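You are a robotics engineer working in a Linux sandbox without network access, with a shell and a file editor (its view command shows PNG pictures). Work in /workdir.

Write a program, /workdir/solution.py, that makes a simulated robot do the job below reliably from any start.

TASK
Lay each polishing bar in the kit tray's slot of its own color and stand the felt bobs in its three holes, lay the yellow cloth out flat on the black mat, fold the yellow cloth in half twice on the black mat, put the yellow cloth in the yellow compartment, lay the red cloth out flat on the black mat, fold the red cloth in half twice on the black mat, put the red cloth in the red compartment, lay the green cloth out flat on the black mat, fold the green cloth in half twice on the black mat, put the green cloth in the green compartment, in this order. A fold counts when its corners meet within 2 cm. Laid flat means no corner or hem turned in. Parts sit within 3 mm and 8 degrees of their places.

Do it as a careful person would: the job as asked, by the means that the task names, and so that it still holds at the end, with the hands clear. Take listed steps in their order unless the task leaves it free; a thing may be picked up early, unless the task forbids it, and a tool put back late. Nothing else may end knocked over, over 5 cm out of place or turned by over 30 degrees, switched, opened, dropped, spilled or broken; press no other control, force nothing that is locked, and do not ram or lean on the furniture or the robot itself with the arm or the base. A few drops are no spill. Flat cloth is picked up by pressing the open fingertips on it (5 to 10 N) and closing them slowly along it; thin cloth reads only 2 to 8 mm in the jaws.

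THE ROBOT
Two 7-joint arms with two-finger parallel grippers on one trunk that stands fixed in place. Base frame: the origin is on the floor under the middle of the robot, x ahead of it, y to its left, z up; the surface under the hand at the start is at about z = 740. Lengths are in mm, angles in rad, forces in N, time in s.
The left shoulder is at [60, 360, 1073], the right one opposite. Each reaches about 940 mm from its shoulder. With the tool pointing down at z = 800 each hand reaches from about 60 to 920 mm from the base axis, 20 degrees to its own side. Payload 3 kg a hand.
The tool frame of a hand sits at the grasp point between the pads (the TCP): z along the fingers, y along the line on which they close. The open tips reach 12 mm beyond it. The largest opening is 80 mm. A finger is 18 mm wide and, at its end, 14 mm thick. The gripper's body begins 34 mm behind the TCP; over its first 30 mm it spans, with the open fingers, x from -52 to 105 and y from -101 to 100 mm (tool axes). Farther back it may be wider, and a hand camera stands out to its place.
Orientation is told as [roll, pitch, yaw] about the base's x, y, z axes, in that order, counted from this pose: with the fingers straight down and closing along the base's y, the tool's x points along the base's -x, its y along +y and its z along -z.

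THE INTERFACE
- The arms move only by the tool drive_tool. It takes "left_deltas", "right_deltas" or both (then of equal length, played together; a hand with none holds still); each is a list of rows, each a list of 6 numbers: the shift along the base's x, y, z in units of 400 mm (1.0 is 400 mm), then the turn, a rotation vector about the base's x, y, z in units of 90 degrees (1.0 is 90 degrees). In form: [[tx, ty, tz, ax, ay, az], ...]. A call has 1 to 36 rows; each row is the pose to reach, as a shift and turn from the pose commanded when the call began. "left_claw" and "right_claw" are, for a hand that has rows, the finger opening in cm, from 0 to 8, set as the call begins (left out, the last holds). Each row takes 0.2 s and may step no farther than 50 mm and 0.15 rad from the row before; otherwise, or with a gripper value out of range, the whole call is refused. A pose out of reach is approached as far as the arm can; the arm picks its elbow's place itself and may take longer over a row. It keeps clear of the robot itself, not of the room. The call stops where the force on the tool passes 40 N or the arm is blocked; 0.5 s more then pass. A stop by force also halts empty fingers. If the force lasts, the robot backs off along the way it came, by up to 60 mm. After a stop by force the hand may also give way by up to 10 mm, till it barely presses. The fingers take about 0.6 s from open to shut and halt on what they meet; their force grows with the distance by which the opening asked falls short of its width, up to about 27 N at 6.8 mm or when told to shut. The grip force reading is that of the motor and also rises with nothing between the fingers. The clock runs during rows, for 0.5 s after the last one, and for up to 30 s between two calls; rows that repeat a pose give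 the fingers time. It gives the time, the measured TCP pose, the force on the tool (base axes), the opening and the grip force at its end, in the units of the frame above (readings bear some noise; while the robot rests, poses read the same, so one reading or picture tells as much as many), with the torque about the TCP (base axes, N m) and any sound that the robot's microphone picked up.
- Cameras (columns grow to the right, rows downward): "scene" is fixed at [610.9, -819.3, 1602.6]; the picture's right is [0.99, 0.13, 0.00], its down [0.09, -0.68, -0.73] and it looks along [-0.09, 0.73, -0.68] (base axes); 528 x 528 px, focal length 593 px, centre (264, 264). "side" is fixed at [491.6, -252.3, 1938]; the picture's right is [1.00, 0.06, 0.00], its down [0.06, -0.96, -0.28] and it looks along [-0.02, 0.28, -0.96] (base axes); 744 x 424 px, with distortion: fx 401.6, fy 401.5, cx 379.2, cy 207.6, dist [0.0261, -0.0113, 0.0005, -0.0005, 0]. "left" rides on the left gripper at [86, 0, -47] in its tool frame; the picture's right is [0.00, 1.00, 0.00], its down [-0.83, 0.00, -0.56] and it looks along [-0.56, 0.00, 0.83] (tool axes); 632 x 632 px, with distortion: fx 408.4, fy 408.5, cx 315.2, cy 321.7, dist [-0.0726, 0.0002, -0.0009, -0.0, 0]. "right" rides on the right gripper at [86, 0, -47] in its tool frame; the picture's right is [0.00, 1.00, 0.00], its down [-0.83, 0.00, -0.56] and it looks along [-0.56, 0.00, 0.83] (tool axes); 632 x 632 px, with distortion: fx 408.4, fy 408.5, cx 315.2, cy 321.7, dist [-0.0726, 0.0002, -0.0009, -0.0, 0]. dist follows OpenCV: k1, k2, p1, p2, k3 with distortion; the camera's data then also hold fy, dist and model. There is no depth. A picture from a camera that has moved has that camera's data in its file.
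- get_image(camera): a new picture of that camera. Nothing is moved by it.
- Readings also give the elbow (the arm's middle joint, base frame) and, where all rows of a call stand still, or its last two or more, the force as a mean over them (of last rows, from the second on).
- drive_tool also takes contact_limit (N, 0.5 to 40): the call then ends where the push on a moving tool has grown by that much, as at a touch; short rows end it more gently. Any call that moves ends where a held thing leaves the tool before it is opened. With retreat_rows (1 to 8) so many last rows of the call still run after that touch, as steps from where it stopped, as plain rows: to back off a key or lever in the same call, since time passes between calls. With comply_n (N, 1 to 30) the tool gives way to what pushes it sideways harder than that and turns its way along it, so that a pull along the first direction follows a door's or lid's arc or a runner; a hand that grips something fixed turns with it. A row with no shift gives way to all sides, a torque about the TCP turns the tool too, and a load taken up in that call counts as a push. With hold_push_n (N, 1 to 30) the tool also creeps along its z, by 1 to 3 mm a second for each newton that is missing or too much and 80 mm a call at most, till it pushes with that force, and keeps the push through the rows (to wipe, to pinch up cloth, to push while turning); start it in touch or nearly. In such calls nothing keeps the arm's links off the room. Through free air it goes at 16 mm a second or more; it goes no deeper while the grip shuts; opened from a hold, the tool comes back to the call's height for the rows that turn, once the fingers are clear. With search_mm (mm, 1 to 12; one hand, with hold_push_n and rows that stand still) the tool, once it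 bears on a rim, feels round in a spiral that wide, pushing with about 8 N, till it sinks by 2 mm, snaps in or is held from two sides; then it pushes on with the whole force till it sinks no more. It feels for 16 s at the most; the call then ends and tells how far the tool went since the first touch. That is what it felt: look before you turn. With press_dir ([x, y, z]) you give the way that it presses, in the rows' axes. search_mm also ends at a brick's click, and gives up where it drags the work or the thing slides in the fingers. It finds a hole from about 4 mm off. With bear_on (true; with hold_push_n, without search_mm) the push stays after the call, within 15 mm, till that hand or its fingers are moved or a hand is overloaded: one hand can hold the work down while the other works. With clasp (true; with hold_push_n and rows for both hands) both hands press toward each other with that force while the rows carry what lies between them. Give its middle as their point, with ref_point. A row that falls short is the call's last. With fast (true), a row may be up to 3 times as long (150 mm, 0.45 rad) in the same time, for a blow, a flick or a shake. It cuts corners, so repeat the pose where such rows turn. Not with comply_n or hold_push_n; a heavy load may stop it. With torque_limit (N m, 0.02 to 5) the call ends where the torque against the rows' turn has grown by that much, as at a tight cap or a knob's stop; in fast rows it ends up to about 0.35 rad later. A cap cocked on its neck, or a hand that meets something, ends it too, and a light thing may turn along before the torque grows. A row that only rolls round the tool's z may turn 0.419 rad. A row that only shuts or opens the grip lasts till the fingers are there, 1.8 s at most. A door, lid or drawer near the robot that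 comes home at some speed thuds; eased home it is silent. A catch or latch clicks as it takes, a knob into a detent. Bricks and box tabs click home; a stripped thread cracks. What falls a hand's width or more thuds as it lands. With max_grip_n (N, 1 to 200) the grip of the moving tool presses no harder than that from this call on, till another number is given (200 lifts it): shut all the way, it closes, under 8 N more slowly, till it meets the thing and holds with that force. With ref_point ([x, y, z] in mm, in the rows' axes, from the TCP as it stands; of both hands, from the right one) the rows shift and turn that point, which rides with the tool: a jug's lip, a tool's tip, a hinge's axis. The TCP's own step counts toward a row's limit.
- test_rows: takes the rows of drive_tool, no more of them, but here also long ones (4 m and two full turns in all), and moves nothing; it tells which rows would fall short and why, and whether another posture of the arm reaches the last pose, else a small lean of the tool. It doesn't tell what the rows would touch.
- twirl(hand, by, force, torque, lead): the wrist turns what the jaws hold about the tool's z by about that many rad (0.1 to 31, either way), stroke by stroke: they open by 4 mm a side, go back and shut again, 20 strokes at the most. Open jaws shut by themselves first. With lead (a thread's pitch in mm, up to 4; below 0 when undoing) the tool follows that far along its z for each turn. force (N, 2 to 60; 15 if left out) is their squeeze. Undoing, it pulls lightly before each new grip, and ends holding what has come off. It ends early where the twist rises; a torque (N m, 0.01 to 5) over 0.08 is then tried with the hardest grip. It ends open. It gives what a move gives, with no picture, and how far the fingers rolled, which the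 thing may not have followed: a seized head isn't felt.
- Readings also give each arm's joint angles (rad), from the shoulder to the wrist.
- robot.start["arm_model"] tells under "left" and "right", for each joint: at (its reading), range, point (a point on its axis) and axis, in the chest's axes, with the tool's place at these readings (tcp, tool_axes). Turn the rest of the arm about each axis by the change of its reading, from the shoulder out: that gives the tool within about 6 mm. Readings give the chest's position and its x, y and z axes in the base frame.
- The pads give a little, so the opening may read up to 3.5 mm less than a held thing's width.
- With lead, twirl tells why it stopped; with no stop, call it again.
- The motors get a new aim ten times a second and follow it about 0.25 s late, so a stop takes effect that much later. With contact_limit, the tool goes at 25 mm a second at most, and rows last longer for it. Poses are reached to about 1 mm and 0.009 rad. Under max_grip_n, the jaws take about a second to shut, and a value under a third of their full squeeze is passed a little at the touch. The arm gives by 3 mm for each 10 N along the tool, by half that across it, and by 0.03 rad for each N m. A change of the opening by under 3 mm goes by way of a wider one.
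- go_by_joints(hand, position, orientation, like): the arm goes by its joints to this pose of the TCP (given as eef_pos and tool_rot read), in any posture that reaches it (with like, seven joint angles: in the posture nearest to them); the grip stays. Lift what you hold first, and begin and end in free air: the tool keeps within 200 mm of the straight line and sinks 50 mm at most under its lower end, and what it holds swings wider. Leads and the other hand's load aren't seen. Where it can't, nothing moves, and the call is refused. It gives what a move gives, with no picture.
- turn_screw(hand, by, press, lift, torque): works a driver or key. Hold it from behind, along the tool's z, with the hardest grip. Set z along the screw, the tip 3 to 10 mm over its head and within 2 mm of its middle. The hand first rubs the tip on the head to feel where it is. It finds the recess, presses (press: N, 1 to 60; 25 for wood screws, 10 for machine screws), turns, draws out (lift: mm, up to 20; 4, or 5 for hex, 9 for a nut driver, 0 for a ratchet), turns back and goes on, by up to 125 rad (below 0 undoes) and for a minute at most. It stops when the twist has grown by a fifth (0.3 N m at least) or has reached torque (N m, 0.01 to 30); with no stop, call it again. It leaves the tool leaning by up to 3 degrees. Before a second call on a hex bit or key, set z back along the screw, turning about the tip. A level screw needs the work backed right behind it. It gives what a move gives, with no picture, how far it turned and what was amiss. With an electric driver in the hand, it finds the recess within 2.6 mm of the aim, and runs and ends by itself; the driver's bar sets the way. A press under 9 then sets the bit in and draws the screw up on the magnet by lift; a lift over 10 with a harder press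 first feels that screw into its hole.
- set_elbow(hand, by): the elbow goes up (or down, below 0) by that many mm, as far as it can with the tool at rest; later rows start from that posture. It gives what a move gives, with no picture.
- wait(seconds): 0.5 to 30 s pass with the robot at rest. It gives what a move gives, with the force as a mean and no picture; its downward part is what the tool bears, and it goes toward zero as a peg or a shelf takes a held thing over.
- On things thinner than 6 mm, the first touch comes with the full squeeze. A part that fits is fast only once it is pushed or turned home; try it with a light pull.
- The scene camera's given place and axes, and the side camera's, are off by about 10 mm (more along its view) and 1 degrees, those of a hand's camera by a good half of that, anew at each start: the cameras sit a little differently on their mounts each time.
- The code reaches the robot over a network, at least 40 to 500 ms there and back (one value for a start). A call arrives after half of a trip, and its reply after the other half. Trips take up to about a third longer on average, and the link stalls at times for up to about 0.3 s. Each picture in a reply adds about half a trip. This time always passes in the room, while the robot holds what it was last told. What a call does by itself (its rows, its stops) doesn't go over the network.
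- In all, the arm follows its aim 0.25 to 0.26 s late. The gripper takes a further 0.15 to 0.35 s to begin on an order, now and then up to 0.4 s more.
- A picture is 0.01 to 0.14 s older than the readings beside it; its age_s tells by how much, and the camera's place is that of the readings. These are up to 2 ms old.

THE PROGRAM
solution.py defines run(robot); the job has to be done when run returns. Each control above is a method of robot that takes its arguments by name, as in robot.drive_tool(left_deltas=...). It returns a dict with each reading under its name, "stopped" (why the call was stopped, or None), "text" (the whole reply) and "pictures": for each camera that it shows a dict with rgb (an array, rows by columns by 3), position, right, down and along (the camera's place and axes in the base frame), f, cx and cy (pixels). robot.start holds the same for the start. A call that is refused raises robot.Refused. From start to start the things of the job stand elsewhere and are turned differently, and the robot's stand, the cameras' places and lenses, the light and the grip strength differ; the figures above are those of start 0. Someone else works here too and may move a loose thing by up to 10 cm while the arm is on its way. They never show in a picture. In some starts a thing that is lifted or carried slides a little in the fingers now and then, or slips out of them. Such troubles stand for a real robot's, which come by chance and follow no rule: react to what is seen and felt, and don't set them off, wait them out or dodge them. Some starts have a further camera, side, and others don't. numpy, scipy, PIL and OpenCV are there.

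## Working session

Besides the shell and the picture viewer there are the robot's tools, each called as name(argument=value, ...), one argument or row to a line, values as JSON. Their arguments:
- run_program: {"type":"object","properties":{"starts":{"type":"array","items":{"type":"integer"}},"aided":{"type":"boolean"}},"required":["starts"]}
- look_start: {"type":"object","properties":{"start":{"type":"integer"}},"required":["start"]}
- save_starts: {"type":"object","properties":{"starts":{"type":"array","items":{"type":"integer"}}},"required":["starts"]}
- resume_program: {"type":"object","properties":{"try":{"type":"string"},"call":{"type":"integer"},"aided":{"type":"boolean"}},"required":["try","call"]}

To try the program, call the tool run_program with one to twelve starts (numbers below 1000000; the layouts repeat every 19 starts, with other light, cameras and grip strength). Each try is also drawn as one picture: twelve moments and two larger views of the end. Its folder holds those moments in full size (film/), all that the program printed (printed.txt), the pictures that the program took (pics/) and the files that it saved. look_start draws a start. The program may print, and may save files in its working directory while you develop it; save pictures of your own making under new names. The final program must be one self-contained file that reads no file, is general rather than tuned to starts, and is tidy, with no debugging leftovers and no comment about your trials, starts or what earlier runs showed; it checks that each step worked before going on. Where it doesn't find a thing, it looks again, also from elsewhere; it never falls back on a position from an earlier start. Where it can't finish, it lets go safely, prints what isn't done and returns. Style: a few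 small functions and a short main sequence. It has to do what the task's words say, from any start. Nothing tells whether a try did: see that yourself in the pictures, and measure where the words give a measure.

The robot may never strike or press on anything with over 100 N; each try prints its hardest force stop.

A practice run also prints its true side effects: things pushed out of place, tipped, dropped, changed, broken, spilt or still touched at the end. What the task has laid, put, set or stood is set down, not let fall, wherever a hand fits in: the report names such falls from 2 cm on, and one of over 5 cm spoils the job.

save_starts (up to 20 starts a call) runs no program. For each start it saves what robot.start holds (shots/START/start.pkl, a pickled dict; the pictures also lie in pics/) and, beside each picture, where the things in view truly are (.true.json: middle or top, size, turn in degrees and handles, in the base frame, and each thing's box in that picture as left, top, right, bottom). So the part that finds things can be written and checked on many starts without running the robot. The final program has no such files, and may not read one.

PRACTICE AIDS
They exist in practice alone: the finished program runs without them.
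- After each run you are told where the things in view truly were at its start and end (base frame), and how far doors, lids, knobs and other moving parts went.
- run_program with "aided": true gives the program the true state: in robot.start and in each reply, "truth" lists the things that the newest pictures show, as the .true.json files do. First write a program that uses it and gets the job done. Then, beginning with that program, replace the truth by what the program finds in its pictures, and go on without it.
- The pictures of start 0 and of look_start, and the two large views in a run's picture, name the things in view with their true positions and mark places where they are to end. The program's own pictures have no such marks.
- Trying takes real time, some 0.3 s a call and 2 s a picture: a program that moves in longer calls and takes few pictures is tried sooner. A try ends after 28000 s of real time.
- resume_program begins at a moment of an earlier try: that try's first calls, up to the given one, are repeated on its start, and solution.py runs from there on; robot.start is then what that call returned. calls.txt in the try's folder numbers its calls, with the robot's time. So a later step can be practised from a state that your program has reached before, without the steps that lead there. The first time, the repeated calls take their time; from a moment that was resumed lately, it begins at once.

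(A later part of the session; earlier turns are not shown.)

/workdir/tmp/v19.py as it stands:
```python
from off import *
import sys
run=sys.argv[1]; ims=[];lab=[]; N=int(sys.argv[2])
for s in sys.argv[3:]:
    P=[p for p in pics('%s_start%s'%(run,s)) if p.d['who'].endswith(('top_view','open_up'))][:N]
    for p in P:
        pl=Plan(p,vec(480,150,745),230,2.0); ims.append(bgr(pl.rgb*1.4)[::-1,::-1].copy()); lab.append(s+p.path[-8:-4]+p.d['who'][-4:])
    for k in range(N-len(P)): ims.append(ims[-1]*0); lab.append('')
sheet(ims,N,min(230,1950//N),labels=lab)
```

run_program(
  starts=[38,39,40,41,42,43,44,45,46,47,48,49],
  aided=true,
)

```text
start 38: the program ran to its end; ended at 405 s after 191 calls; force stops 0; side effects: none; picture: runs/013_start38/film.png
truly, at the start (base frame, mm): felt bob middle [728.0, -94.0, 772.0], turned -62.0 degrees; felt bob middle [747.0, -129.0, 772.0], turned -62.0 degrees; felt bob middle [766.0, -165.0, 772.0], turned -62.0 degrees; white polishing bar middle [732.0, 62.0, 752.0], turned -96.0 degrees; brown polishing bar middle [690.0, 1.0, 752.0], turned -97.0 degrees; blue polishing bar middle [714.0, 140.0, 752.0], turned -94.0 degrees; yellow cloth middle [430.0, 384.0, 755.0]; black mat top [480.0, 130.0, 743.0], turned -90.0 degrees; yellow compartment top [427.0, -122.0, 746.0], turned -90.0 degrees; red cloth middle [602.0, 380.0, 753.0]; red compartment top [427.0, -288.0, 746.0], turned -90.0 degrees; green cloth middle [716.0, 236.0, 755.0]; green compartment top [593.0, -288.0, 746.0], turned -90.0 degrees; polishing kit tray middle [510.0, -205.0, 757.0], turned -90.0 degrees; narrow drilled block middle [747.0, -129.0, 751.0], turned -62.0 degrees; red poppet middle [560.0, -489.0, 765.0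], turned -90.0 degrees
truly, at the end (base frame, mm): felt bob middle [728.0, -94.0, 772.0], turned -62.0 degrees; felt bob middle [747.0, -129.0, 772.0], turned -62.0 degrees; felt bob middle [766.0, -165.0, 772.0], turned -62.0 degrees; white polishing bar middle [732.0, 62.0, 752.0], turned -96.0 degrees; brown polishing bar middle [690.0, 1.0, 752.0], turned -97.0 degrees; blue polishing bar middle [714.0, 140.0, 752.0], turned -94.0 degrees; yellow cloth middle [506.0, 129.0, 745.0]; black mat top [480.0, 130.0, 743.0], turned -90.0 degrees; yellow compartment top [427.0, -122.0, 746.0], turned -90.0 degrees; red cloth middle [602.0, 380.0, 753.0]; red compartment top [427.0, -288.0, 746.0], turned -90.0 degrees; green cloth middle [716.0, 236.0, 755.0]; green compartment top [593.0, -288.0, 746.0], turned -90.0 degrees; polishing kit tray middle [510.0, -205.0, 757.0], turned -90.0 degrees

start 39: the program ran to its end; ended at 464 s after 232 calls; force stops 13, the hardest at 40 N; side effects: pk red is still touched; picture: runs/013_start39/film.png
truly, at the start (base frame, mm): felt bob middle [761.0, -102.0, 772.0], turned -120.0 degrees; felt bob middle [741.0, -137.0, 772.0], turned -120.0 degrees; felt bob middle [721.0, -172.0, 772.0], turned -120.0 degrees; white polishing bar middle [714.0, 56.0, 752.0], turned -87.0 degrees; brown polishing bar middle [690.0, -2.0, 752.0], turned -92.0 degrees; blue polishing bar middle [722.0, 137.0, 752.0], turned -81.0 degrees; yellow cloth middle [429.0, 384.0, 755.0]; black mat top [480.0, 130.0, 743.0], turned -90.0 degrees; yellow compartment top [427.0, -122.0, 746.0], turned -90.0 degrees; red cloth middle [602.0, 380.0, 753.0]; red compartment top [427.0, -288.0, 746.0], turned -90.0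 degrees; green cloth middle [716.0, 237.0, 755.0]; green compartment top [593.0, -288.0, 746.0], turned -90.0 degrees; polishing kit tray middle [510.0, -205.0, 757.0], turned -90.0 degrees; narrow drilled block middle [741.0, -137.0, 751.0], turned -120.0 degrees; red poppet middle [560.0, -489.0, 765.0], turned -90.0 degrees
truly, at the end (base frame, mm): felt bob middle [761.0, -102.0, 772.0], turned -120.0 degrees; felt bob middle [741.0, -137.0, 772.0], turned -120.0 degrees; felt bob middle [721.0, -172.0, 772.0], turned -120.0 degrees; white polishing bar middle [714.0, 56.0, 752.0], turned -87.0 degrees; brown polishing bar middle [690.0, -2.0, 752.0], turned -92.0 degrees; blue polishing bar middle [722.0, 137.0, 752.0], turned -81.0 degrees; yellow cloth middle [417.0, 385.0, 752.0]; black mat top [480.0, 130.0, 743.0], turned -90.0 degrees; yellow compartment top [427.0, -122.0, 746.0], turned -90.0 degrees; red cloth middle [422.0, 136.0, 806.0]; red compartment top [427.0, -288.0, 746.0], turned -90.0 degrees; green cloth middle [716.0, 237.0, 755.0]; green compartment top [593.0, -288.0, 746.0], turned -90.0 degrees; polishing kit tray middle [510.0, -205.0, 757.0], turned -90.0 degrees; narrow drilled block middle [741.0, -137.0, 751.0], turned -120.0 degrees

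start 40: the program ran to its end; ended at 563 s after 305 calls; force stops 0; side effects: none; picture: runs/013_start40/film.png
truly, at the start (base frame, mm): felt bob middle [797.0, 0.0, 772.0], turned -66.0 degrees; felt bob middle [813.0, -36.0, 772.0], turned -66.0 degrees; felt bob middle [830.0, -73.0, 772.0], turned -66.0 degrees; white polishing bar middle [690.0, 58.0, 752.0], turned -87.0 degrees; brown polishing bar middle [701.0, 1.0, 752.0], turned -83.0 degrees; blue polishing bar middle [735.0, 131.0, 752.0], turned -77.0 degrees; yellow cloth middle [429.0, 384.0, 755.0]; black mat top [480.0, 130.0, 743.0], turned -90.0 degrees; yellow compartment top [427.0, -122.0, 746.0], turned -90.0 degrees; red cloth middle [602.0, 380.0, 753.0]; red compartment top [427.0, -288.0, 746.0], turned -90.0 degrees; green cloth middle [716.0, 237.0, 755.0]; green compartment top [593.0, -288.0, 746.0], turned -90.0 degrees; polishing kit tray middle [510.0, -205.0, 757.0], turned -90.0 degrees; narrow drilled block middle [813.0, -36.0, 751.0], turned -66.0 degrees; red poppet middle [560.0, -489.0, 765.0], turned -90.0 degrees
truly, at the end (base frame, mm): felt bob middle [797.0, 0.0, 772.0], turned -66.0 degrees; felt bob middle [813.0, -36.0, 772.0], turned -66.0 degrees; felt bob middle [830.0, -73.0, 772.0], turned -66.0 degrees; white polishing bar middle [690.0, 58.0, 752.0], turned -87.0 degrees; brown polishing bar middle [701.0, 1.0, 752.0], turned -83.0 degrees; blue polishing bar middle [735.0, 131.0, 752.0], turned -77.0 degrees; yellow cloth middle [428.0, 382.0, 753.0]; black mat top [480.0, 130.0, 743.0], turned -90.0 degrees; yellow compartment top [427.0, -122.0, 746.0], turned -90.0 degrees; red cloth middle [424.0, 160.0, 748.0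]; red compartment top [427.0, -288.0, 746.0], turned -90.0 degrees; green cloth middle [716.0, 237.0, 755.0]; green compartment top [593.0, -288.0, 746.0], turned -90.0 degrees; polishing kit tray middle [510.0, -205.0, 757.0], turned -90.0 degrees

start 41: the program ran to its end; ended at 263 s after 134 calls; force stops 1, the hardest at 40 N; side effects: none; picture: runs/013_start41/film.png
truly, at the start (base frame, mm): felt bob middle [727.0, -130.0, 772.0], turned -59.0 degrees; felt bob middle [748.0, -164.0, 772.0], turned -59.0 degrees; felt bob middle [768.0, -198.0, 772.0], turned -59.0 degrees; white polishing bar middle [680.0, 59.0, 752.0], turned -82.0 degrees; brown polishing bar middle [712.0, 5.0, 752.0], turned -87.0 degrees; blue polishing bar middle [692.0, 132.0, 752.0], turned -108.0 degrees; yellow cloth middle [430.0, 384.0, 755.0]; black mat top [480.0, 130.0, 743.0], turned -90.0 degrees; yellow compartment top [427.0, -122.0, 746.0], turned -90.0 degrees; red cloth middle [602.0, 380.0, 753.0]; red compartment top [427.0, -288.0, 746.0], turned -90.0 degrees; green cloth middle [716.0, 236.0, 755.0]; green compartment top [593.0, -288.0, 746.0], turned -90.0 degrees; narrow drilled block middle [748.0, -164.0, 751.0], turned -59.0 degrees; polishing kit tray middle [510.0, -205.0, 757.0], turned -90.0 degrees; red poppet middle [560.0, -489.0, 765.0], turned -90.0 degrees
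truly, at the end (base frame, mm): felt bob middle [727.0, -130.0, 772.0], turned -59.0 degrees; felt bob middle [748.0, -164.0, 772.0], turned -59.0 degrees; felt bob middle [768.0, -198.0, 772.0], turned -59.0 degrees; white polishing bar middle [680.0, 59.0, 752.0], turned -82.0 degrees; brown polishing bar middle [712.0, 5.0, 752.0], turned -87.0 degrees; blue polishing bar middle [692.0, 132.0, 752.0], turned -108.0 degrees; yellow cloth middle [429.0, 383.0, 755.0]; black mat top [480.0, 130.0, 743.0], turned -90.0 degrees; yellow compartment top [427.0, -122.0, 746.0], turned -90.0 degrees; red cloth middle [602.0, 380.0, 753.0]; red compartment top [427.0, -288.0, 746.0], turned -90.0 degrees; green cloth middle [504.0, 127.0, 749.0]; green compartment top [593.0, -288.0, 746.0], turned -90.0 degrees; polishing kit tray middle [510.0, -205.0, 757.0], turned -90.0 degrees

start 42: the program ran to its end; ended at 432 s after 255 calls; force stops 3, the hardest at 40 N; side effects: none; picture: runs/013_start42/film.png
truly, at the start (base frame, mm): felt bob middle [762.0, -127.0, 772.0], turned -100.0 degrees; felt bob middle [755.0, -166.0, 772.0], turned -100.0 degrees; felt bob middle [748.0, -206.0, 772.0], turned -100.0 degrees; white polishing bar middle [693.0, 59.0, 752.0], turned -78.0 degrees; brown polishing bar middle [731.0, 0.0, 752.0], turned -95.0 degrees; blue polishing bar middle [741.0, 124.0, 752.0], turned -82.0 degrees; yellow cloth middle [429.0, 384.0, 755.0]; black mat top [480.0, 130.0, 743.0], turned -90.0 degrees; yellow compartment top [427.0, -122.0, 746.0], turned -90.0 degrees; red cloth middle [602.0, 380.0, 753.0]; red compartment top [427.0, -288.0, 746.0], turned -90.0 degrees; green cloth middle [716.0, 237.0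, 755.0]; green compartment top [593.0, -288.0, 746.0], turned -90.0 degrees; polishing kit tray middle [510.0, -205.0, 757.0], turned -90.0 degrees; narrow drilled block middle [755.0, -166.0, 751.0], turned -100.0 degrees; red poppet middle [560.0, -489.0, 765.0], turned -90.0 degrees
truly, at the end (base frame, mm): felt bob middle [762.0, -127.0, 772.0], turned -100.0 degrees; felt bob middle [755.0, -166.0, 772.0], turned -100.0 degrees; felt bob middle [748.0, -206.0, 772.0], turned -100.0 degrees; white polishing bar middle [693.0, 59.0, 752.0], turned -78.0 degrees; brown polishing bar middle [731.0, 0.0, 752.0], turned -95.0 degrees; blue polishing bar middle [741.0, 124.0, 752.0], turned -82.0 degrees; yellow cloth middle [385.0, 381.0, 752.0]; black mat top [480.0, 130.0, 743.0], turned -90.0 degrees; yellow compartment top [427.0, -122.0, 746.0], turned -90.0 degrees; red cloth middle [492.0, 129.0, 749.0]; red compartment top [427.0, -288.0, 746.0], turned -90.0 degrees; green cloth middle [716.0, 237.0, 755.0]; green compartment top [593.0, -288.0, 746.0], turned -90.0 degrees; polishing kit tray middle [510.0, -205.0, 757.0], turned -90.0 degrees

start 43: the program ran to its end; ended at 384 s after 215 calls; force stops 5, the hardest at 40 N; side effects: none; picture: runs/013_start43/film.png
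truly, at the start (base frame, mm): felt bob middle [762.0, -82.0, 772.0], turned -62.0 degrees; felt bob middle [781.0, -117.0, 772.0], turned -62.0 degrees; felt bob middle [800.0, -152.0, 772.0], turned -62.0 degrees; white polishing bar middle [717.0, 60.0, 752.0], turned -82.0 degrees; brown polishing bar middle [701.0, 3.0, 752.0], turned -83.0 degrees; blue polishing bar middle [699.0, 124.0, 752.0], turned -73.0 degrees; yellow cloth middle [429.0, 384.0, 755.0]; black mat top [480.0, 130.0, 743.0], turned -90.0 degrees; yellow compartment top [427.0, -122.0, 746.0], turned -90.0 degrees; red cloth middle [602.0, 380.0, 753.0]; red compartment top [427.0, -288.0, 746.0], turned -90.0 degrees; green cloth middle [716.0, 237.0, 755.0]; green compartment top [593.0, -288.0, 746.0], turned -90.0 degrees; polishing kit tray middle [510.0, -205.0, 757.0], turned -90.0 degrees; narrow drilled block middle [781.0, -117.0, 751.0], turned -62.0 degrees
truly, at the end (base frame, mm): felt bob middle [762.0, -82.0, 772.0], turned -62.0 degrees; felt bob middle [781.0, -117.0, 772.0], turned -62.0 degrees; felt bob middle [800.0, -152.0, 772.0], turned -62.0 degrees; white polishing bar middle [717.0, 60.0, 752.0], turned -82.0 degrees; brown polishing bar middle [701.0, 3.0, 752.0], turned -83.0 degrees; blue polishing bar middle [699.0, 124.0, 752.0], turned -73.0 degrees; yellow cloth middle [431.0, 153.0, 748.0]; black mat top [480.0, 130.0, 743.0], turned -90.0 degrees; yellow compartment top [427.0, -122.0, 746.0], turned -90.0 degrees; red cloth middle [602.0, 380.0, 753.0]; red compartment top [427.0, -288.0, 746.0], turned -90.0 degrees; green cloth middle [716.0, 237.0, 755.0]; green compartment top [593.0, -288.0, 746.0], turned -90.0 degrees; polishing kit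 tray middle [510.0, -205.0, 757.0], turned -90.0 degrees

start 44: the program ran to its end; ended at 387 s after 219 calls; force stops 2, the hardest at 40 N; side effects: pk red is still touched; picture: runs/013_start44/film.png
truly, at the start (base frame, mm): felt bob middle [798.0, -35.0, 772.0], turned -102.0 degrees; felt bob middle [790.0, -74.0, 772.0], turned -102.0 degrees; felt bob middle [782.0, -113.0, 772.0], turned -102.0 degrees; white polishing bar middle [684.0, 70.0, 752.0], turned -95.0 degrees; brown polishing bar middle [678.0, 5.0, 752.0], turned -93.0 degrees; blue polishing bar middle [697.0, 130.0, 752.0], turned -88.0 degrees; yellow cloth middle [430.0, 384.0, 755.0]; black mat top [480.0, 130.0, 743.0], turned -90.0 degrees; yellow compartment top [427.0, -122.0, 746.0], turned -90.0 degrees; red cloth middle [602.0, 380.0, 753.0]; red compartment top [427.0, -288.0, 746.0], turned -90.0 degrees; green cloth middle [716.0, 236.0, 755.0]; green compartment top [593.0, -288.0, 746.0], turned -90.0 degrees; cream impeller middle [385.0, -550.0, 746.0], turned -76.0 degrees; cream impeller middle [467.0, -550.0, 746.0], turned -68.0 degrees; cream impeller middle [385.0, -635.0, 746.0], turned -90.0 degrees
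truly, at the end (base frame, mm): felt bob middle [798.0, -35.0, 772.0], turned -102.0 degrees; felt bob middle [790.0, -74.0, 772.0], turned -102.0 degrees; felt bob middle [782.0, -113.0, 772.0], turned -102.0 degrees; white polishing bar middle [684.0, 70.0, 752.0], turned -95.0 degrees; brown polishing bar middle [678.0, 5.0, 752.0], turned -93.0 degrees; blue polishing bar middle [697.0, 130.0, 752.0], turned -88.0 degrees; yellow cloth middle [429.0, 383.0, 754.0]; black mat top [480.0, 130.0, 743.0], turned -90.0 degrees; yellow compartment top [427.0, -122.0, 746.0], turned -90.0 degrees; red cloth middle [468.0, 151.0, 752.0]; red compartment top [427.0, -288.0, 746.0], turned -90.0 degrees; green cloth middle [716.0, 236.0, 755.0]; green compartment top [593.0, -288.0, 746.0], turned -90.0 degrees; polishing kit tray middle [510.0, -205.0, 757.0], turned -90.0 degrees; narrow drilled block middle [790.0, -74.0, 751.0], turned -102.0 degrees

start 45: the program ran to its end; ended at 232 s after 145 calls; force stops 2, the hardest at 40 N; side effects: none; picture: runs/013_start45/film.png
truly, at the start (base frame, mm): felt bob middle [746.0, -133.0, 772.0], turned -85.0 degrees; felt bob middle [749.0, -172.0, 772.0], turned -85.0 degrees; felt bob middle [753.0, -212.0, 772.0], turned -85.0 degrees; white polishing bar middle [707.0, 58.0, 752.0], turned -77.0 degrees; brown polishing bar middle [690.0, -2.0, 752.0], turned -92.0 degrees; blue polishing bar middle [738.0, 131.0, 752.0], turned -76.0 degrees; yellow cloth middle [429.0, 384.0, 755.0]; black mat top [480.0, 130.0, 743.0], turned -90.0 degrees; yellow compartment top [427.0, -122.0, 746.0], turned -90.0 degrees; red cloth middle [602.0, 380.0, 753.0]; red compartment top [427.0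, -288.0, 746.0], turned -90.0 degrees; green cloth middle [716.0, 237.0, 755.0]; green compartment top [593.0, -288.0, 746.0], turned -90.0 degrees; polishing kit tray middle [510.0, -205.0, 757.0], turned -90.0 degrees; narrow drilled block middle [749.0, -172.0, 751.0], turned -85.0 degrees
truly, at the end (base frame, mm): felt bob middle [746.0, -133.0, 772.0], turned -85.0 degrees; felt bob middle [749.0, -172.0, 772.0], turned -85.0 degrees; felt bob middle [753.0, -212.0, 772.0], turned -85.0 degrees; white polishing bar middle [707.0, 58.0, 752.0], turned -77.0 degrees; brown polishing bar middle [690.0, -2.0, 752.0], turned -92.0 degrees; blue polishing bar middle [738.0, 131.0, 752.0], turned -76.0 degrees; yellow cloth middle [503.0, 128.0, 749.0]; black mat top [480.0, 130.0, 743.0], turned -90.0 degrees; yellow compartment top [427.0, -122.0, 746.0], turned -90.0 degrees; red cloth middle [602.0, 380.0, 753.0]; red compartment top [427.0, -288.0, 746.0], turned -90.0 degrees; green cloth middle [716.0, 237.0, 755.0]; green compartment top [593.0, -288.0, 746.0], turned -90.0 degrees; polishing kit tray middle [510.0, -205.0, 757.0], turned -90.0 degrees

start 46: the program ran to its end; ended at 513 s after 299 calls; force stops 0; side effects: none; picture: runs/013_start46/film.png
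truly, at the start (base frame, mm): felt bob middle [761.0, -61.0, 772.0], turned -96.0 degrees; felt bob middle [757.0, -101.0, 772.0], turned -96.0 degrees; felt bob middle [753.0, -141.0, 772.0], turned -96.0 degrees; white polishing bar middle [721.0, 52.0, 752.0], turned -81.0 degrees; brown polishing bar middle [690.0, -2.0, 752.0], turned -92.0 degrees; blue polishing bar middle [709.0, 144.0, 752.0], turned -91.0 degrees; yellow cloth middle [429.0, 384.0, 755.0]; black mat top [480.0, 130.0, 743.0], turned -90.0 degrees; yellow compartment top [427.0, -122.0, 746.0], turned -90.0 degrees; red cloth middle [602.0, 380.0, 753.0]; red compartment top [427.0, -288.0, 746.0], turned -90.0 degrees; green cloth middle [716.0, 237.0, 755.0]; green compartment top [593.0, -288.0, 746.0], turned -90.0 degrees; polishing kit tray middle [510.0, -205.0, 757.0], turned -90.0 degrees; narrow drilled block middle [757.0, -101.0, 751.0], turned -96.0 degrees
truly, at the end (base frame, mm): felt bob middle [761.0, -61.0, 772.0], turned -96.0 degrees; felt bob middle [757.0, -101.0, 772.0], turned -96.0 degrees; felt bob middle [753.0, -141.0, 772.0], turned -96.0 degrees; white polishing bar middle [721.0, 52.0, 752.0], turned -81.0 degrees; brown polishing bar middle [690.0, -2.0, 752.0], turned -92.0 degrees; blue polishing bar middle [709.0, 144.0, 752.0], turned -91.0 degrees; yellow cloth middle [429.0, 384.0, 755.0]; black mat top [480.0, 130.0, 743.0], turned -90.0 degrees; yellow compartment top [427.0, -122.0, 746.0], turned -90.0 degrees; red cloth middle [476.0, 57.0, 754.0]; green cloth middle [716.0, 237.0, 755.0]; green compartment top [593.0, -288.0, 746.0], turned -90.0 degrees; polishing kit tray middle [510.0, -205.0, 757.0], turned -90.0 degrees; narrow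 drilled block middle [757.0, -101.0, 751.0], turned -96.0 degrees

start 47: the program ran to its end; ended at 255 s after 142 calls; force stops 0; side effects: none; picture: runs/013_start47/film.png
truly, at the start (base frame, mm): felt bob middle [776.0, -63.0, 772.0], turned -120.0 degrees; felt bob middle [756.0, -98.0, 772.0], turned -120.0 degrees; felt bob middle [736.0, -132.0, 772.0], turned -120.0 degrees; white polishing bar middle [691.0, 50.0, 752.0], turned -83.0 degrees; brown polishing bar middle [690.0, -2.0, 752.0], turned -92.0 degrees; blue polishing bar middle [737.0, 112.0, 752.0], turned -79.0 degrees; yellow cloth middle [429.0, 384.0, 755.0]; black mat top [480.0, 130.0, 743.0], turned -90.0 degrees; yellow compartment top [427.0, -122.0, 746.0], turned -90.0 degrees; red cloth middle [602.0, 380.0, 753.0]; red compartment top [427.0, -288.0, 746.0], turned -90.0 degrees; green cloth middle [716.0, 237.0, 755.0]; green compartment top [593.0, -288.0, 746.0], turned -90.0 degrees; polishing kit tray middle [510.0, -205.0, 757.0], turned -90.0 degrees; narrow drilled block middle [756.0, -98.0, 751.0], turned -120.0 degrees
truly, at the end (base frame, mm): felt bob middle [776.0, -63.0, 772.0], turned -120.0 degrees; felt bob middle [756.0, -98.0, 772.0], turned -120.0 degrees; felt bob middle [736.0, -132.0, 772.0], turned -120.0 degrees; white polishing bar middle [691.0, 50.0, 752.0], turned -83.0 degrees; brown polishing bar middle [690.0, -2.0, 752.0], turned -92.0 degrees; blue polishing bar middle [737.0, 112.0, 752.0], turned -79.0 degrees; yellow cloth middle [429.0, 384.0, 755.0]; black mat top [480.0, 130.0, 743.0], turned -90.0 degrees; yellow compartment top [427.0, -122.0, 746.0], turned -90.0 degrees; red cloth middle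 [602.0, 380.0, 753.0]; red compartment top [427.0, -288.0, 746.0], turned -90.0 degrees; green cloth middle [510.0, 128.0, 745.0]; green compartment top [593.0, -288.0, 746.0], turned -90.0 degrees; polishing kit tray middle [510.0, -205.0, 757.0], turned -90.0 degrees; narrow drilled block middle [756.0, -98.0, 751.0], turned -120.0 degrees

start 48: the program ran to its end; ended at 268 s after 139 calls; force stops 4, the hardest at 40 N; side effects: none; picture: runs/013_start48/film.png
truly, at the start (base frame, mm): felt bob middle [737.0, -75.0, 772.0], turned -103.0 degrees; felt bob middle [729.0, -114.0, 772.0], turned -103.0 degrees; felt bob middle [720.0, -153.0, 772.0], turned -103.0 degrees; white polishing bar middle [720.0, 54.0, 752.0], turned -89.0 degrees; brown polishing bar middle [700.0, 5.0, 752.0], turned -94.0 degrees; blue polishing bar middle [698.0, 123.0, 752.0], turned -72.0 degrees; yellow cloth middle [430.0, 384.0, 755.0]; black mat top [480.0, 130.0, 743.0], turned -90.0 degrees; yellow compartment top [427.0, -122.0, 746.0], turned -90.0 degrees; red cloth middle [602.0, 380.0, 753.0]; red compartment top [427.0, -288.0, 746.0], turned -90.0 degrees; green cloth middle [716.0, 236.0, 755.0]; green compartment top [593.0, -288.0, 746.0], turned -90.0 degrees; narrow drilled block middle [729.0, -114.0, 751.0], turned -103.0 degrees; polishing kit tray middle [510.0, -205.0, 757.0], turned -90.0 degrees
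truly, at the end (base frame, mm): felt bob middle [737.0, -75.0, 772.0], turned -103.0 degrees; felt bob middle [729.0, -114.0, 772.0], turned -103.0 degrees; felt bob middle [720.0, -153.0, 772.0], turned -103.0 degrees; white polishing bar middle [720.0, 54.0, 752.0], turned -89.0 degrees; brown polishing bar middle [700.0, 5.0, 752.0], turned -94.0 degrees; blue polishing bar middle [698.0, 123.0, 752.0], turned -72.0 degrees; yellow cloth middle [424.0, 382.0, 755.0]; black mat top [480.0, 130.0, 743.0], turned -90.0 degrees; yellow compartment top [427.0, -122.0, 746.0], turned -90.0 degrees; red cloth middle [602.0, 380.0, 753.0]; red compartment top [427.0, -288.0, 746.0], turned -90.0 degrees; green cloth middle [510.0, 128.0, 749.0]; green compartment top [593.0, -288.0, 746.0], turned -90.0 degrees; polishing kit tray middle [510.0, -205.0, 757.0], turned -90.0 degrees; narrow drilled block middle [729.0, -114.0, 751.0], turned -103.0 degrees

start 49: the program ran to its end; ended at 247 s after 139 calls; force stops 0; side effects: none; picture: runs/013_start49/film.png
truly, at the start (base frame, mm): felt bob middle [727.0, -145.0, 772.0], turned -94.0 degrees; felt bob middle [724.0, -185.0, 772.0], turned -94.0 degrees; felt bob middle [721.0, -225.0, 772.0], turned -94.0 degrees; white polishing bar middle [723.0, 64.0, 752.0], turned -84.0 degrees; brown polishing bar middle [712.0, 13.0, 752.0], turned -88.0 degrees; blue polishing bar middle [713.0, 138.0, 752.0], turned -93.0 degrees; yellow cloth middle [430.0, 384.0, 755.0]; black mat top [480.0, 130.0, 743.0], turned -90.0 degrees; yellow compartment top [427.0, -122.0, 746.0], turned -90.0 degrees; red cloth middle [602.0, 380.0, 753.0]; red compartment top [427.0, -288.0, 746.0],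 turned -90.0 degrees; green cloth middle [716.0, 236.0, 755.0]; green compartment top [593.0, -288.0, 746.0], turned -90.0 degrees; cream impeller middle [385.0, -550.0, 746.0], turned -76.0 degrees; cream impeller middle [467.0, -550.0, 746.0], turned -68.0 degrees; cream impeller middle [385.0, -635.0, 746.0], turned -90.0 degrees
truly, at the end (base frame, mm): felt bob middle [727.0, -145.0, 772.0], turned -94.0 degrees; felt bob middle [724.0, -185.0, 772.0], turned -94.0 degrees; felt bob middle [721.0, -225.0, 772.0], turned -94.0 degrees; white polishing bar middle [723.0, 64.0, 752.0], turned -84.0 degrees; brown polishing bar middle [712.0, 13.0, 752.0], turned -88.0 degrees; blue polishing bar middle [713.0, 138.0, 752.0], turned -93.0 degrees; yellow cloth middle [429.0, 384.0, 755.0]; black mat top [480.0, 130.0, 743.0], turned -90.0 degrees; yellow compartment top [427.0, -122.0, 746.0], turned -90.0 degrees; red cloth middle [602.0, 380.0, 753.0]; red compartment top [427.0, -288.0, 746.0], turned -90.0 degrees; green cloth middle [514.0, 136.0, 746.0]; green compartment top [593.0, -288.0, 746.0], turned -90.0 degrees; polishing kit tray middle [510.0, -205.0, 757.0], turned -90.0 degrees
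```

```bash
cd /workdir; for s in $(seq 38 49); do echo "== $s"; grep -E "^(TIP|SPAN|NEXT|CLOTH|FLAT|TROUBLE|TEST|.*Trouble:|.*Error)" runs/013_start$s/log.txt | sed -E 's/^CLOTH area ([0-9.]+) .*(\[[0-9, ]*\])$/C\1\2/; s/^TIP .*,(-[0-9]+)\..*/T\1/; s/\{.*\}//' | cut -c1-75 | tr '\n' '|'; echo; done
sed -i "s/endswith(('top_view','open_up'))/endswith('view_mat')/" tmp/v19.py; ./py tmp/v19.py 013 12 $(seq 38 49)
```

```text
== 38
T-260|T-288|SPAN 258.05|C0.48[24, 69, 90, 202]|NEXT 177.57|TROUBLE the fingers missed the corner|C0.31[45, 46, 193, 203]|T-284|T-292|T-292|SPAN 261.27|C0.56[31, 50, 79, 198]|NEXT 210.93|C0.86[19, 20, 21, 47]|C0.78[10, 40, 40, 75]|C0.68[8, 25, 72, 94]|C0.56[11, 22, 108, 125]|<run_path>.Trouble: not flat|
== 39
T-211|T-333|SPAN 339.87|C0.47[24, 39, 105]|NEXT 235.19|C0.84[12, 30, 43, 49]|TROUBLE missed|C0.63[28, 60, 69, 166]|C0.83[24, 33, 48, 52]|TROUBLE missed|C0.69[15, 20, 51, 118]|C0.85[11, 33, 54, 55]|C0.54[9, 24, 130, 138]|TEST mid  [2.2, 2.9]|TEST mid edge  [2.2, 2.6]|TEST scoop 10 roll 0.00  [0.2, 0.0]|TEST scoop 10 roll 0.07  [0.0, 0.3]|C0.41[88, 99, 179, 185, 218, 220]|TEST fold2 [3.6, 3.8]|C0.30[143, 147, 168, 197, 230]|TEST stow1 2.00|<run_path>.Trouble: stopped in row 14 (left hand): the arm was blocked; the|
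== 40
T-149|T-223|T-244|SPAN 209.58|C0.31[57, 87, 164]|NEXT 213.53|C0.27[61, 74, 232, 241]|T-291|T-282|SPAN 252.43|C0.47[53, 69, 98]|NEXT 174.47|TROUBLE the fingers missed the corner|C0.43[33, 94, 151, 188, 232]|T-272|T-295|SPAN 263.52|C0.56[32, 66, 74, 200]|NEXT 195.54|TROUBLE the fingers missed the corner|C0.40[44, 52, 177, 211]|T-282|T-292|SPAN 254.92|C0.47[42, 47, 133, 160]|NEXT 150.36|C0.49[52, 56, 96, 197]|T-259|T-314|SPAN 279.62|C0.50[61, 68, 74, 225]|NEXT 201.54|TROUBLE the fingers missed the corner|C0.49[76, 93, 105, 222, 228, 231]|<run_path>.Trouble: not flat|
== 41
T-294|T-293|SPAN 258.19|C0.57[32, 53, 62, 229]|NEXT 222.16|C0.81[10, 28, 48, 76]|C0.79[21, 22, 43, 86]|TROUBLE missed|C0.57[13, 76, 87, 143]|TROUBLE the fingers missed the cloth|C0.57[14, 83, 88, 140]|TROUBLE the fingers missed the cloth|C0.54[14, 90, 93, 154]|<run_path>.Trouble: not flat|
== 42
T-236|T-266|SPAN 280.46|C0.43[60, 103, 121, 218, 254]|NEXT 187.44|C0.33[23, 56, 109, 207]|T-249|T-301|SPAN 305.75|C0.41[60, 72, 136]|NEXT 211.81|TROUBLE the fingers missed the corner|C0.38[64, 82, 166, 177]|T-303|T-290|SPAN 300.43|C0.44[49, 62, 132]|NEXT 214.24|C0.84[36, 36, 48, 65]|T-291|T-313|SPAN 321.13|C0.51[32, 53, 102]|NEXT 221.15|C0.84[20, 42, 46, 52]|TROUBLE missed|C0.60[17, 80, 81, 130]|<run_path>.Trouble: not flat|
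== 43
T-269|T-281|SPAN 249.99|C0.47[60, 84, 130, 196, 209]|NEXT 178.91|TROUBLE the fingers missed the corner|C0.33[63, 116, 189, 200, 210]|T-290|T-285|SPAN 254.80|C0.60[25, 61, 114]|NEXT 217.18|C0.73[42, 49, 53, 91]|T-253|T-268|SPAN 243.86|C0.61[40, 42, 47, 176]|NEXT 218.42|TROUBLE the fingers missed the corner|C0.60[34, 43, 51, 164]|TROUBLE missed|C0.61[27, 47, 49, 164]|TROUBLE missed|C0.61[27, 45, 45, 160]|<run_path>.Trouble: not flat|
== 44
T-252|T-291|SPAN 254.63|C0.49[32, 39, 87, 195]|NEXT 173.25|TROUBLE the fingers missed the corner|C0.46[87, 155, 171, 182, 192]|TROUBLE the fingers missed the cloth|C0.45[82, 151, 167, 169, 200]|TROUBLE the fingers missed the cloth|C0.44[77, 152, 160, 163, 202]|T-284|T-286|SPAN 252.09|C0.58[27, 52, 79, 172]|NEXT 180.16|TROUBLE the fingers missed the corner|C0.40[39, 40, 175, 178]|T-293|T-318|SPAN 285.51|C0.67[33, 59, 68, 222, 241]|NEXT 215.03|C0.86[21, 22, 32, 51]|<run_path>.Trouble: missed fold1|
== 45
T-275|T-285|T-284|SPAN 290.29|C0.53[43, 56, 69]|NEXT 219.26|C0.81[21, 51, 52, 65]|TROUBLE missed|C0.68[33, 42, 81, 121]|C0.71[28, 28, 92, 96]|TROUBLE missed|C0.57[29, 37, 88, 161]|TROUBLE the fingers missed the cloth|C0.56[33, 38, 87, 181]|<run_path>.Trouble: not flat|
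== 46
T-150|T-164|T-165|TROUBLE the fingers missed the hanging cloth|C0.18[158, 214, 218, 226, 227, 255]|T-163|T-209|SPAN 177.04|C0.33[50, 64, 190, 246, 264]|NEXT 235.58|C0.45[67, 194, 224]|T-220|T-279|SPAN 245.03|C0.28[56, 119, 156, 213]|NEXT 181.61|C0.43[56, 97, 137]|T-307|T-292|SPAN 256.15|C0.31[42, 97, 181, 195]|NEXT 200.90|C0.36[59, 83, 118]|T-227|T-282|T-282|T-281|TROUBLE the fingers missed the hanging cloth|C0.32[125, 135, 193, 227, 234]|<run_path>.Trouble: not flat|
== 47
T-255|T-295|SPAN 261.76|C0.72[40, 127, 190]|NEXT 215.36|C0.89[14, 20, 49, 80]|C0.77[27, 37, 45, 103]|C0.73[19, 35, 77, 104]|C0.62[9, 34, 98, 124]|C0.50[7, 14, 132, 135]|<run_path>.Trouble: not flat|
== 48
T-258|T-292|SPAN 300.68|C0.44[53, 72, 95]|NEXT 198.26|C0.87[10, 15, 31, 66]|TROUBLE missed|C0.65[25, 45, 71, 173, 225]|C0.73[30, 38, 40, 86]|C0.69[8, 28, 75, 101]|TROUBLE missed|C0.55[17, 18, 86, 165]|<run_path>.Trouble: not flat|
== 49
T-298|T-288|SPAN 253.63|C0.61[55, 57, 79, 189]|NEXT 186.54|C0.85[26, 32, 58, 89]|C0.77[6, 21, 39, 87]|TROUBLE missed|C0.74[15, 22, 45, 94]|C0.67[11, 14, 77, 102]|C0.55[15, 18, 140, 182, 205]|<run_path>.Trouble: not flat|
```

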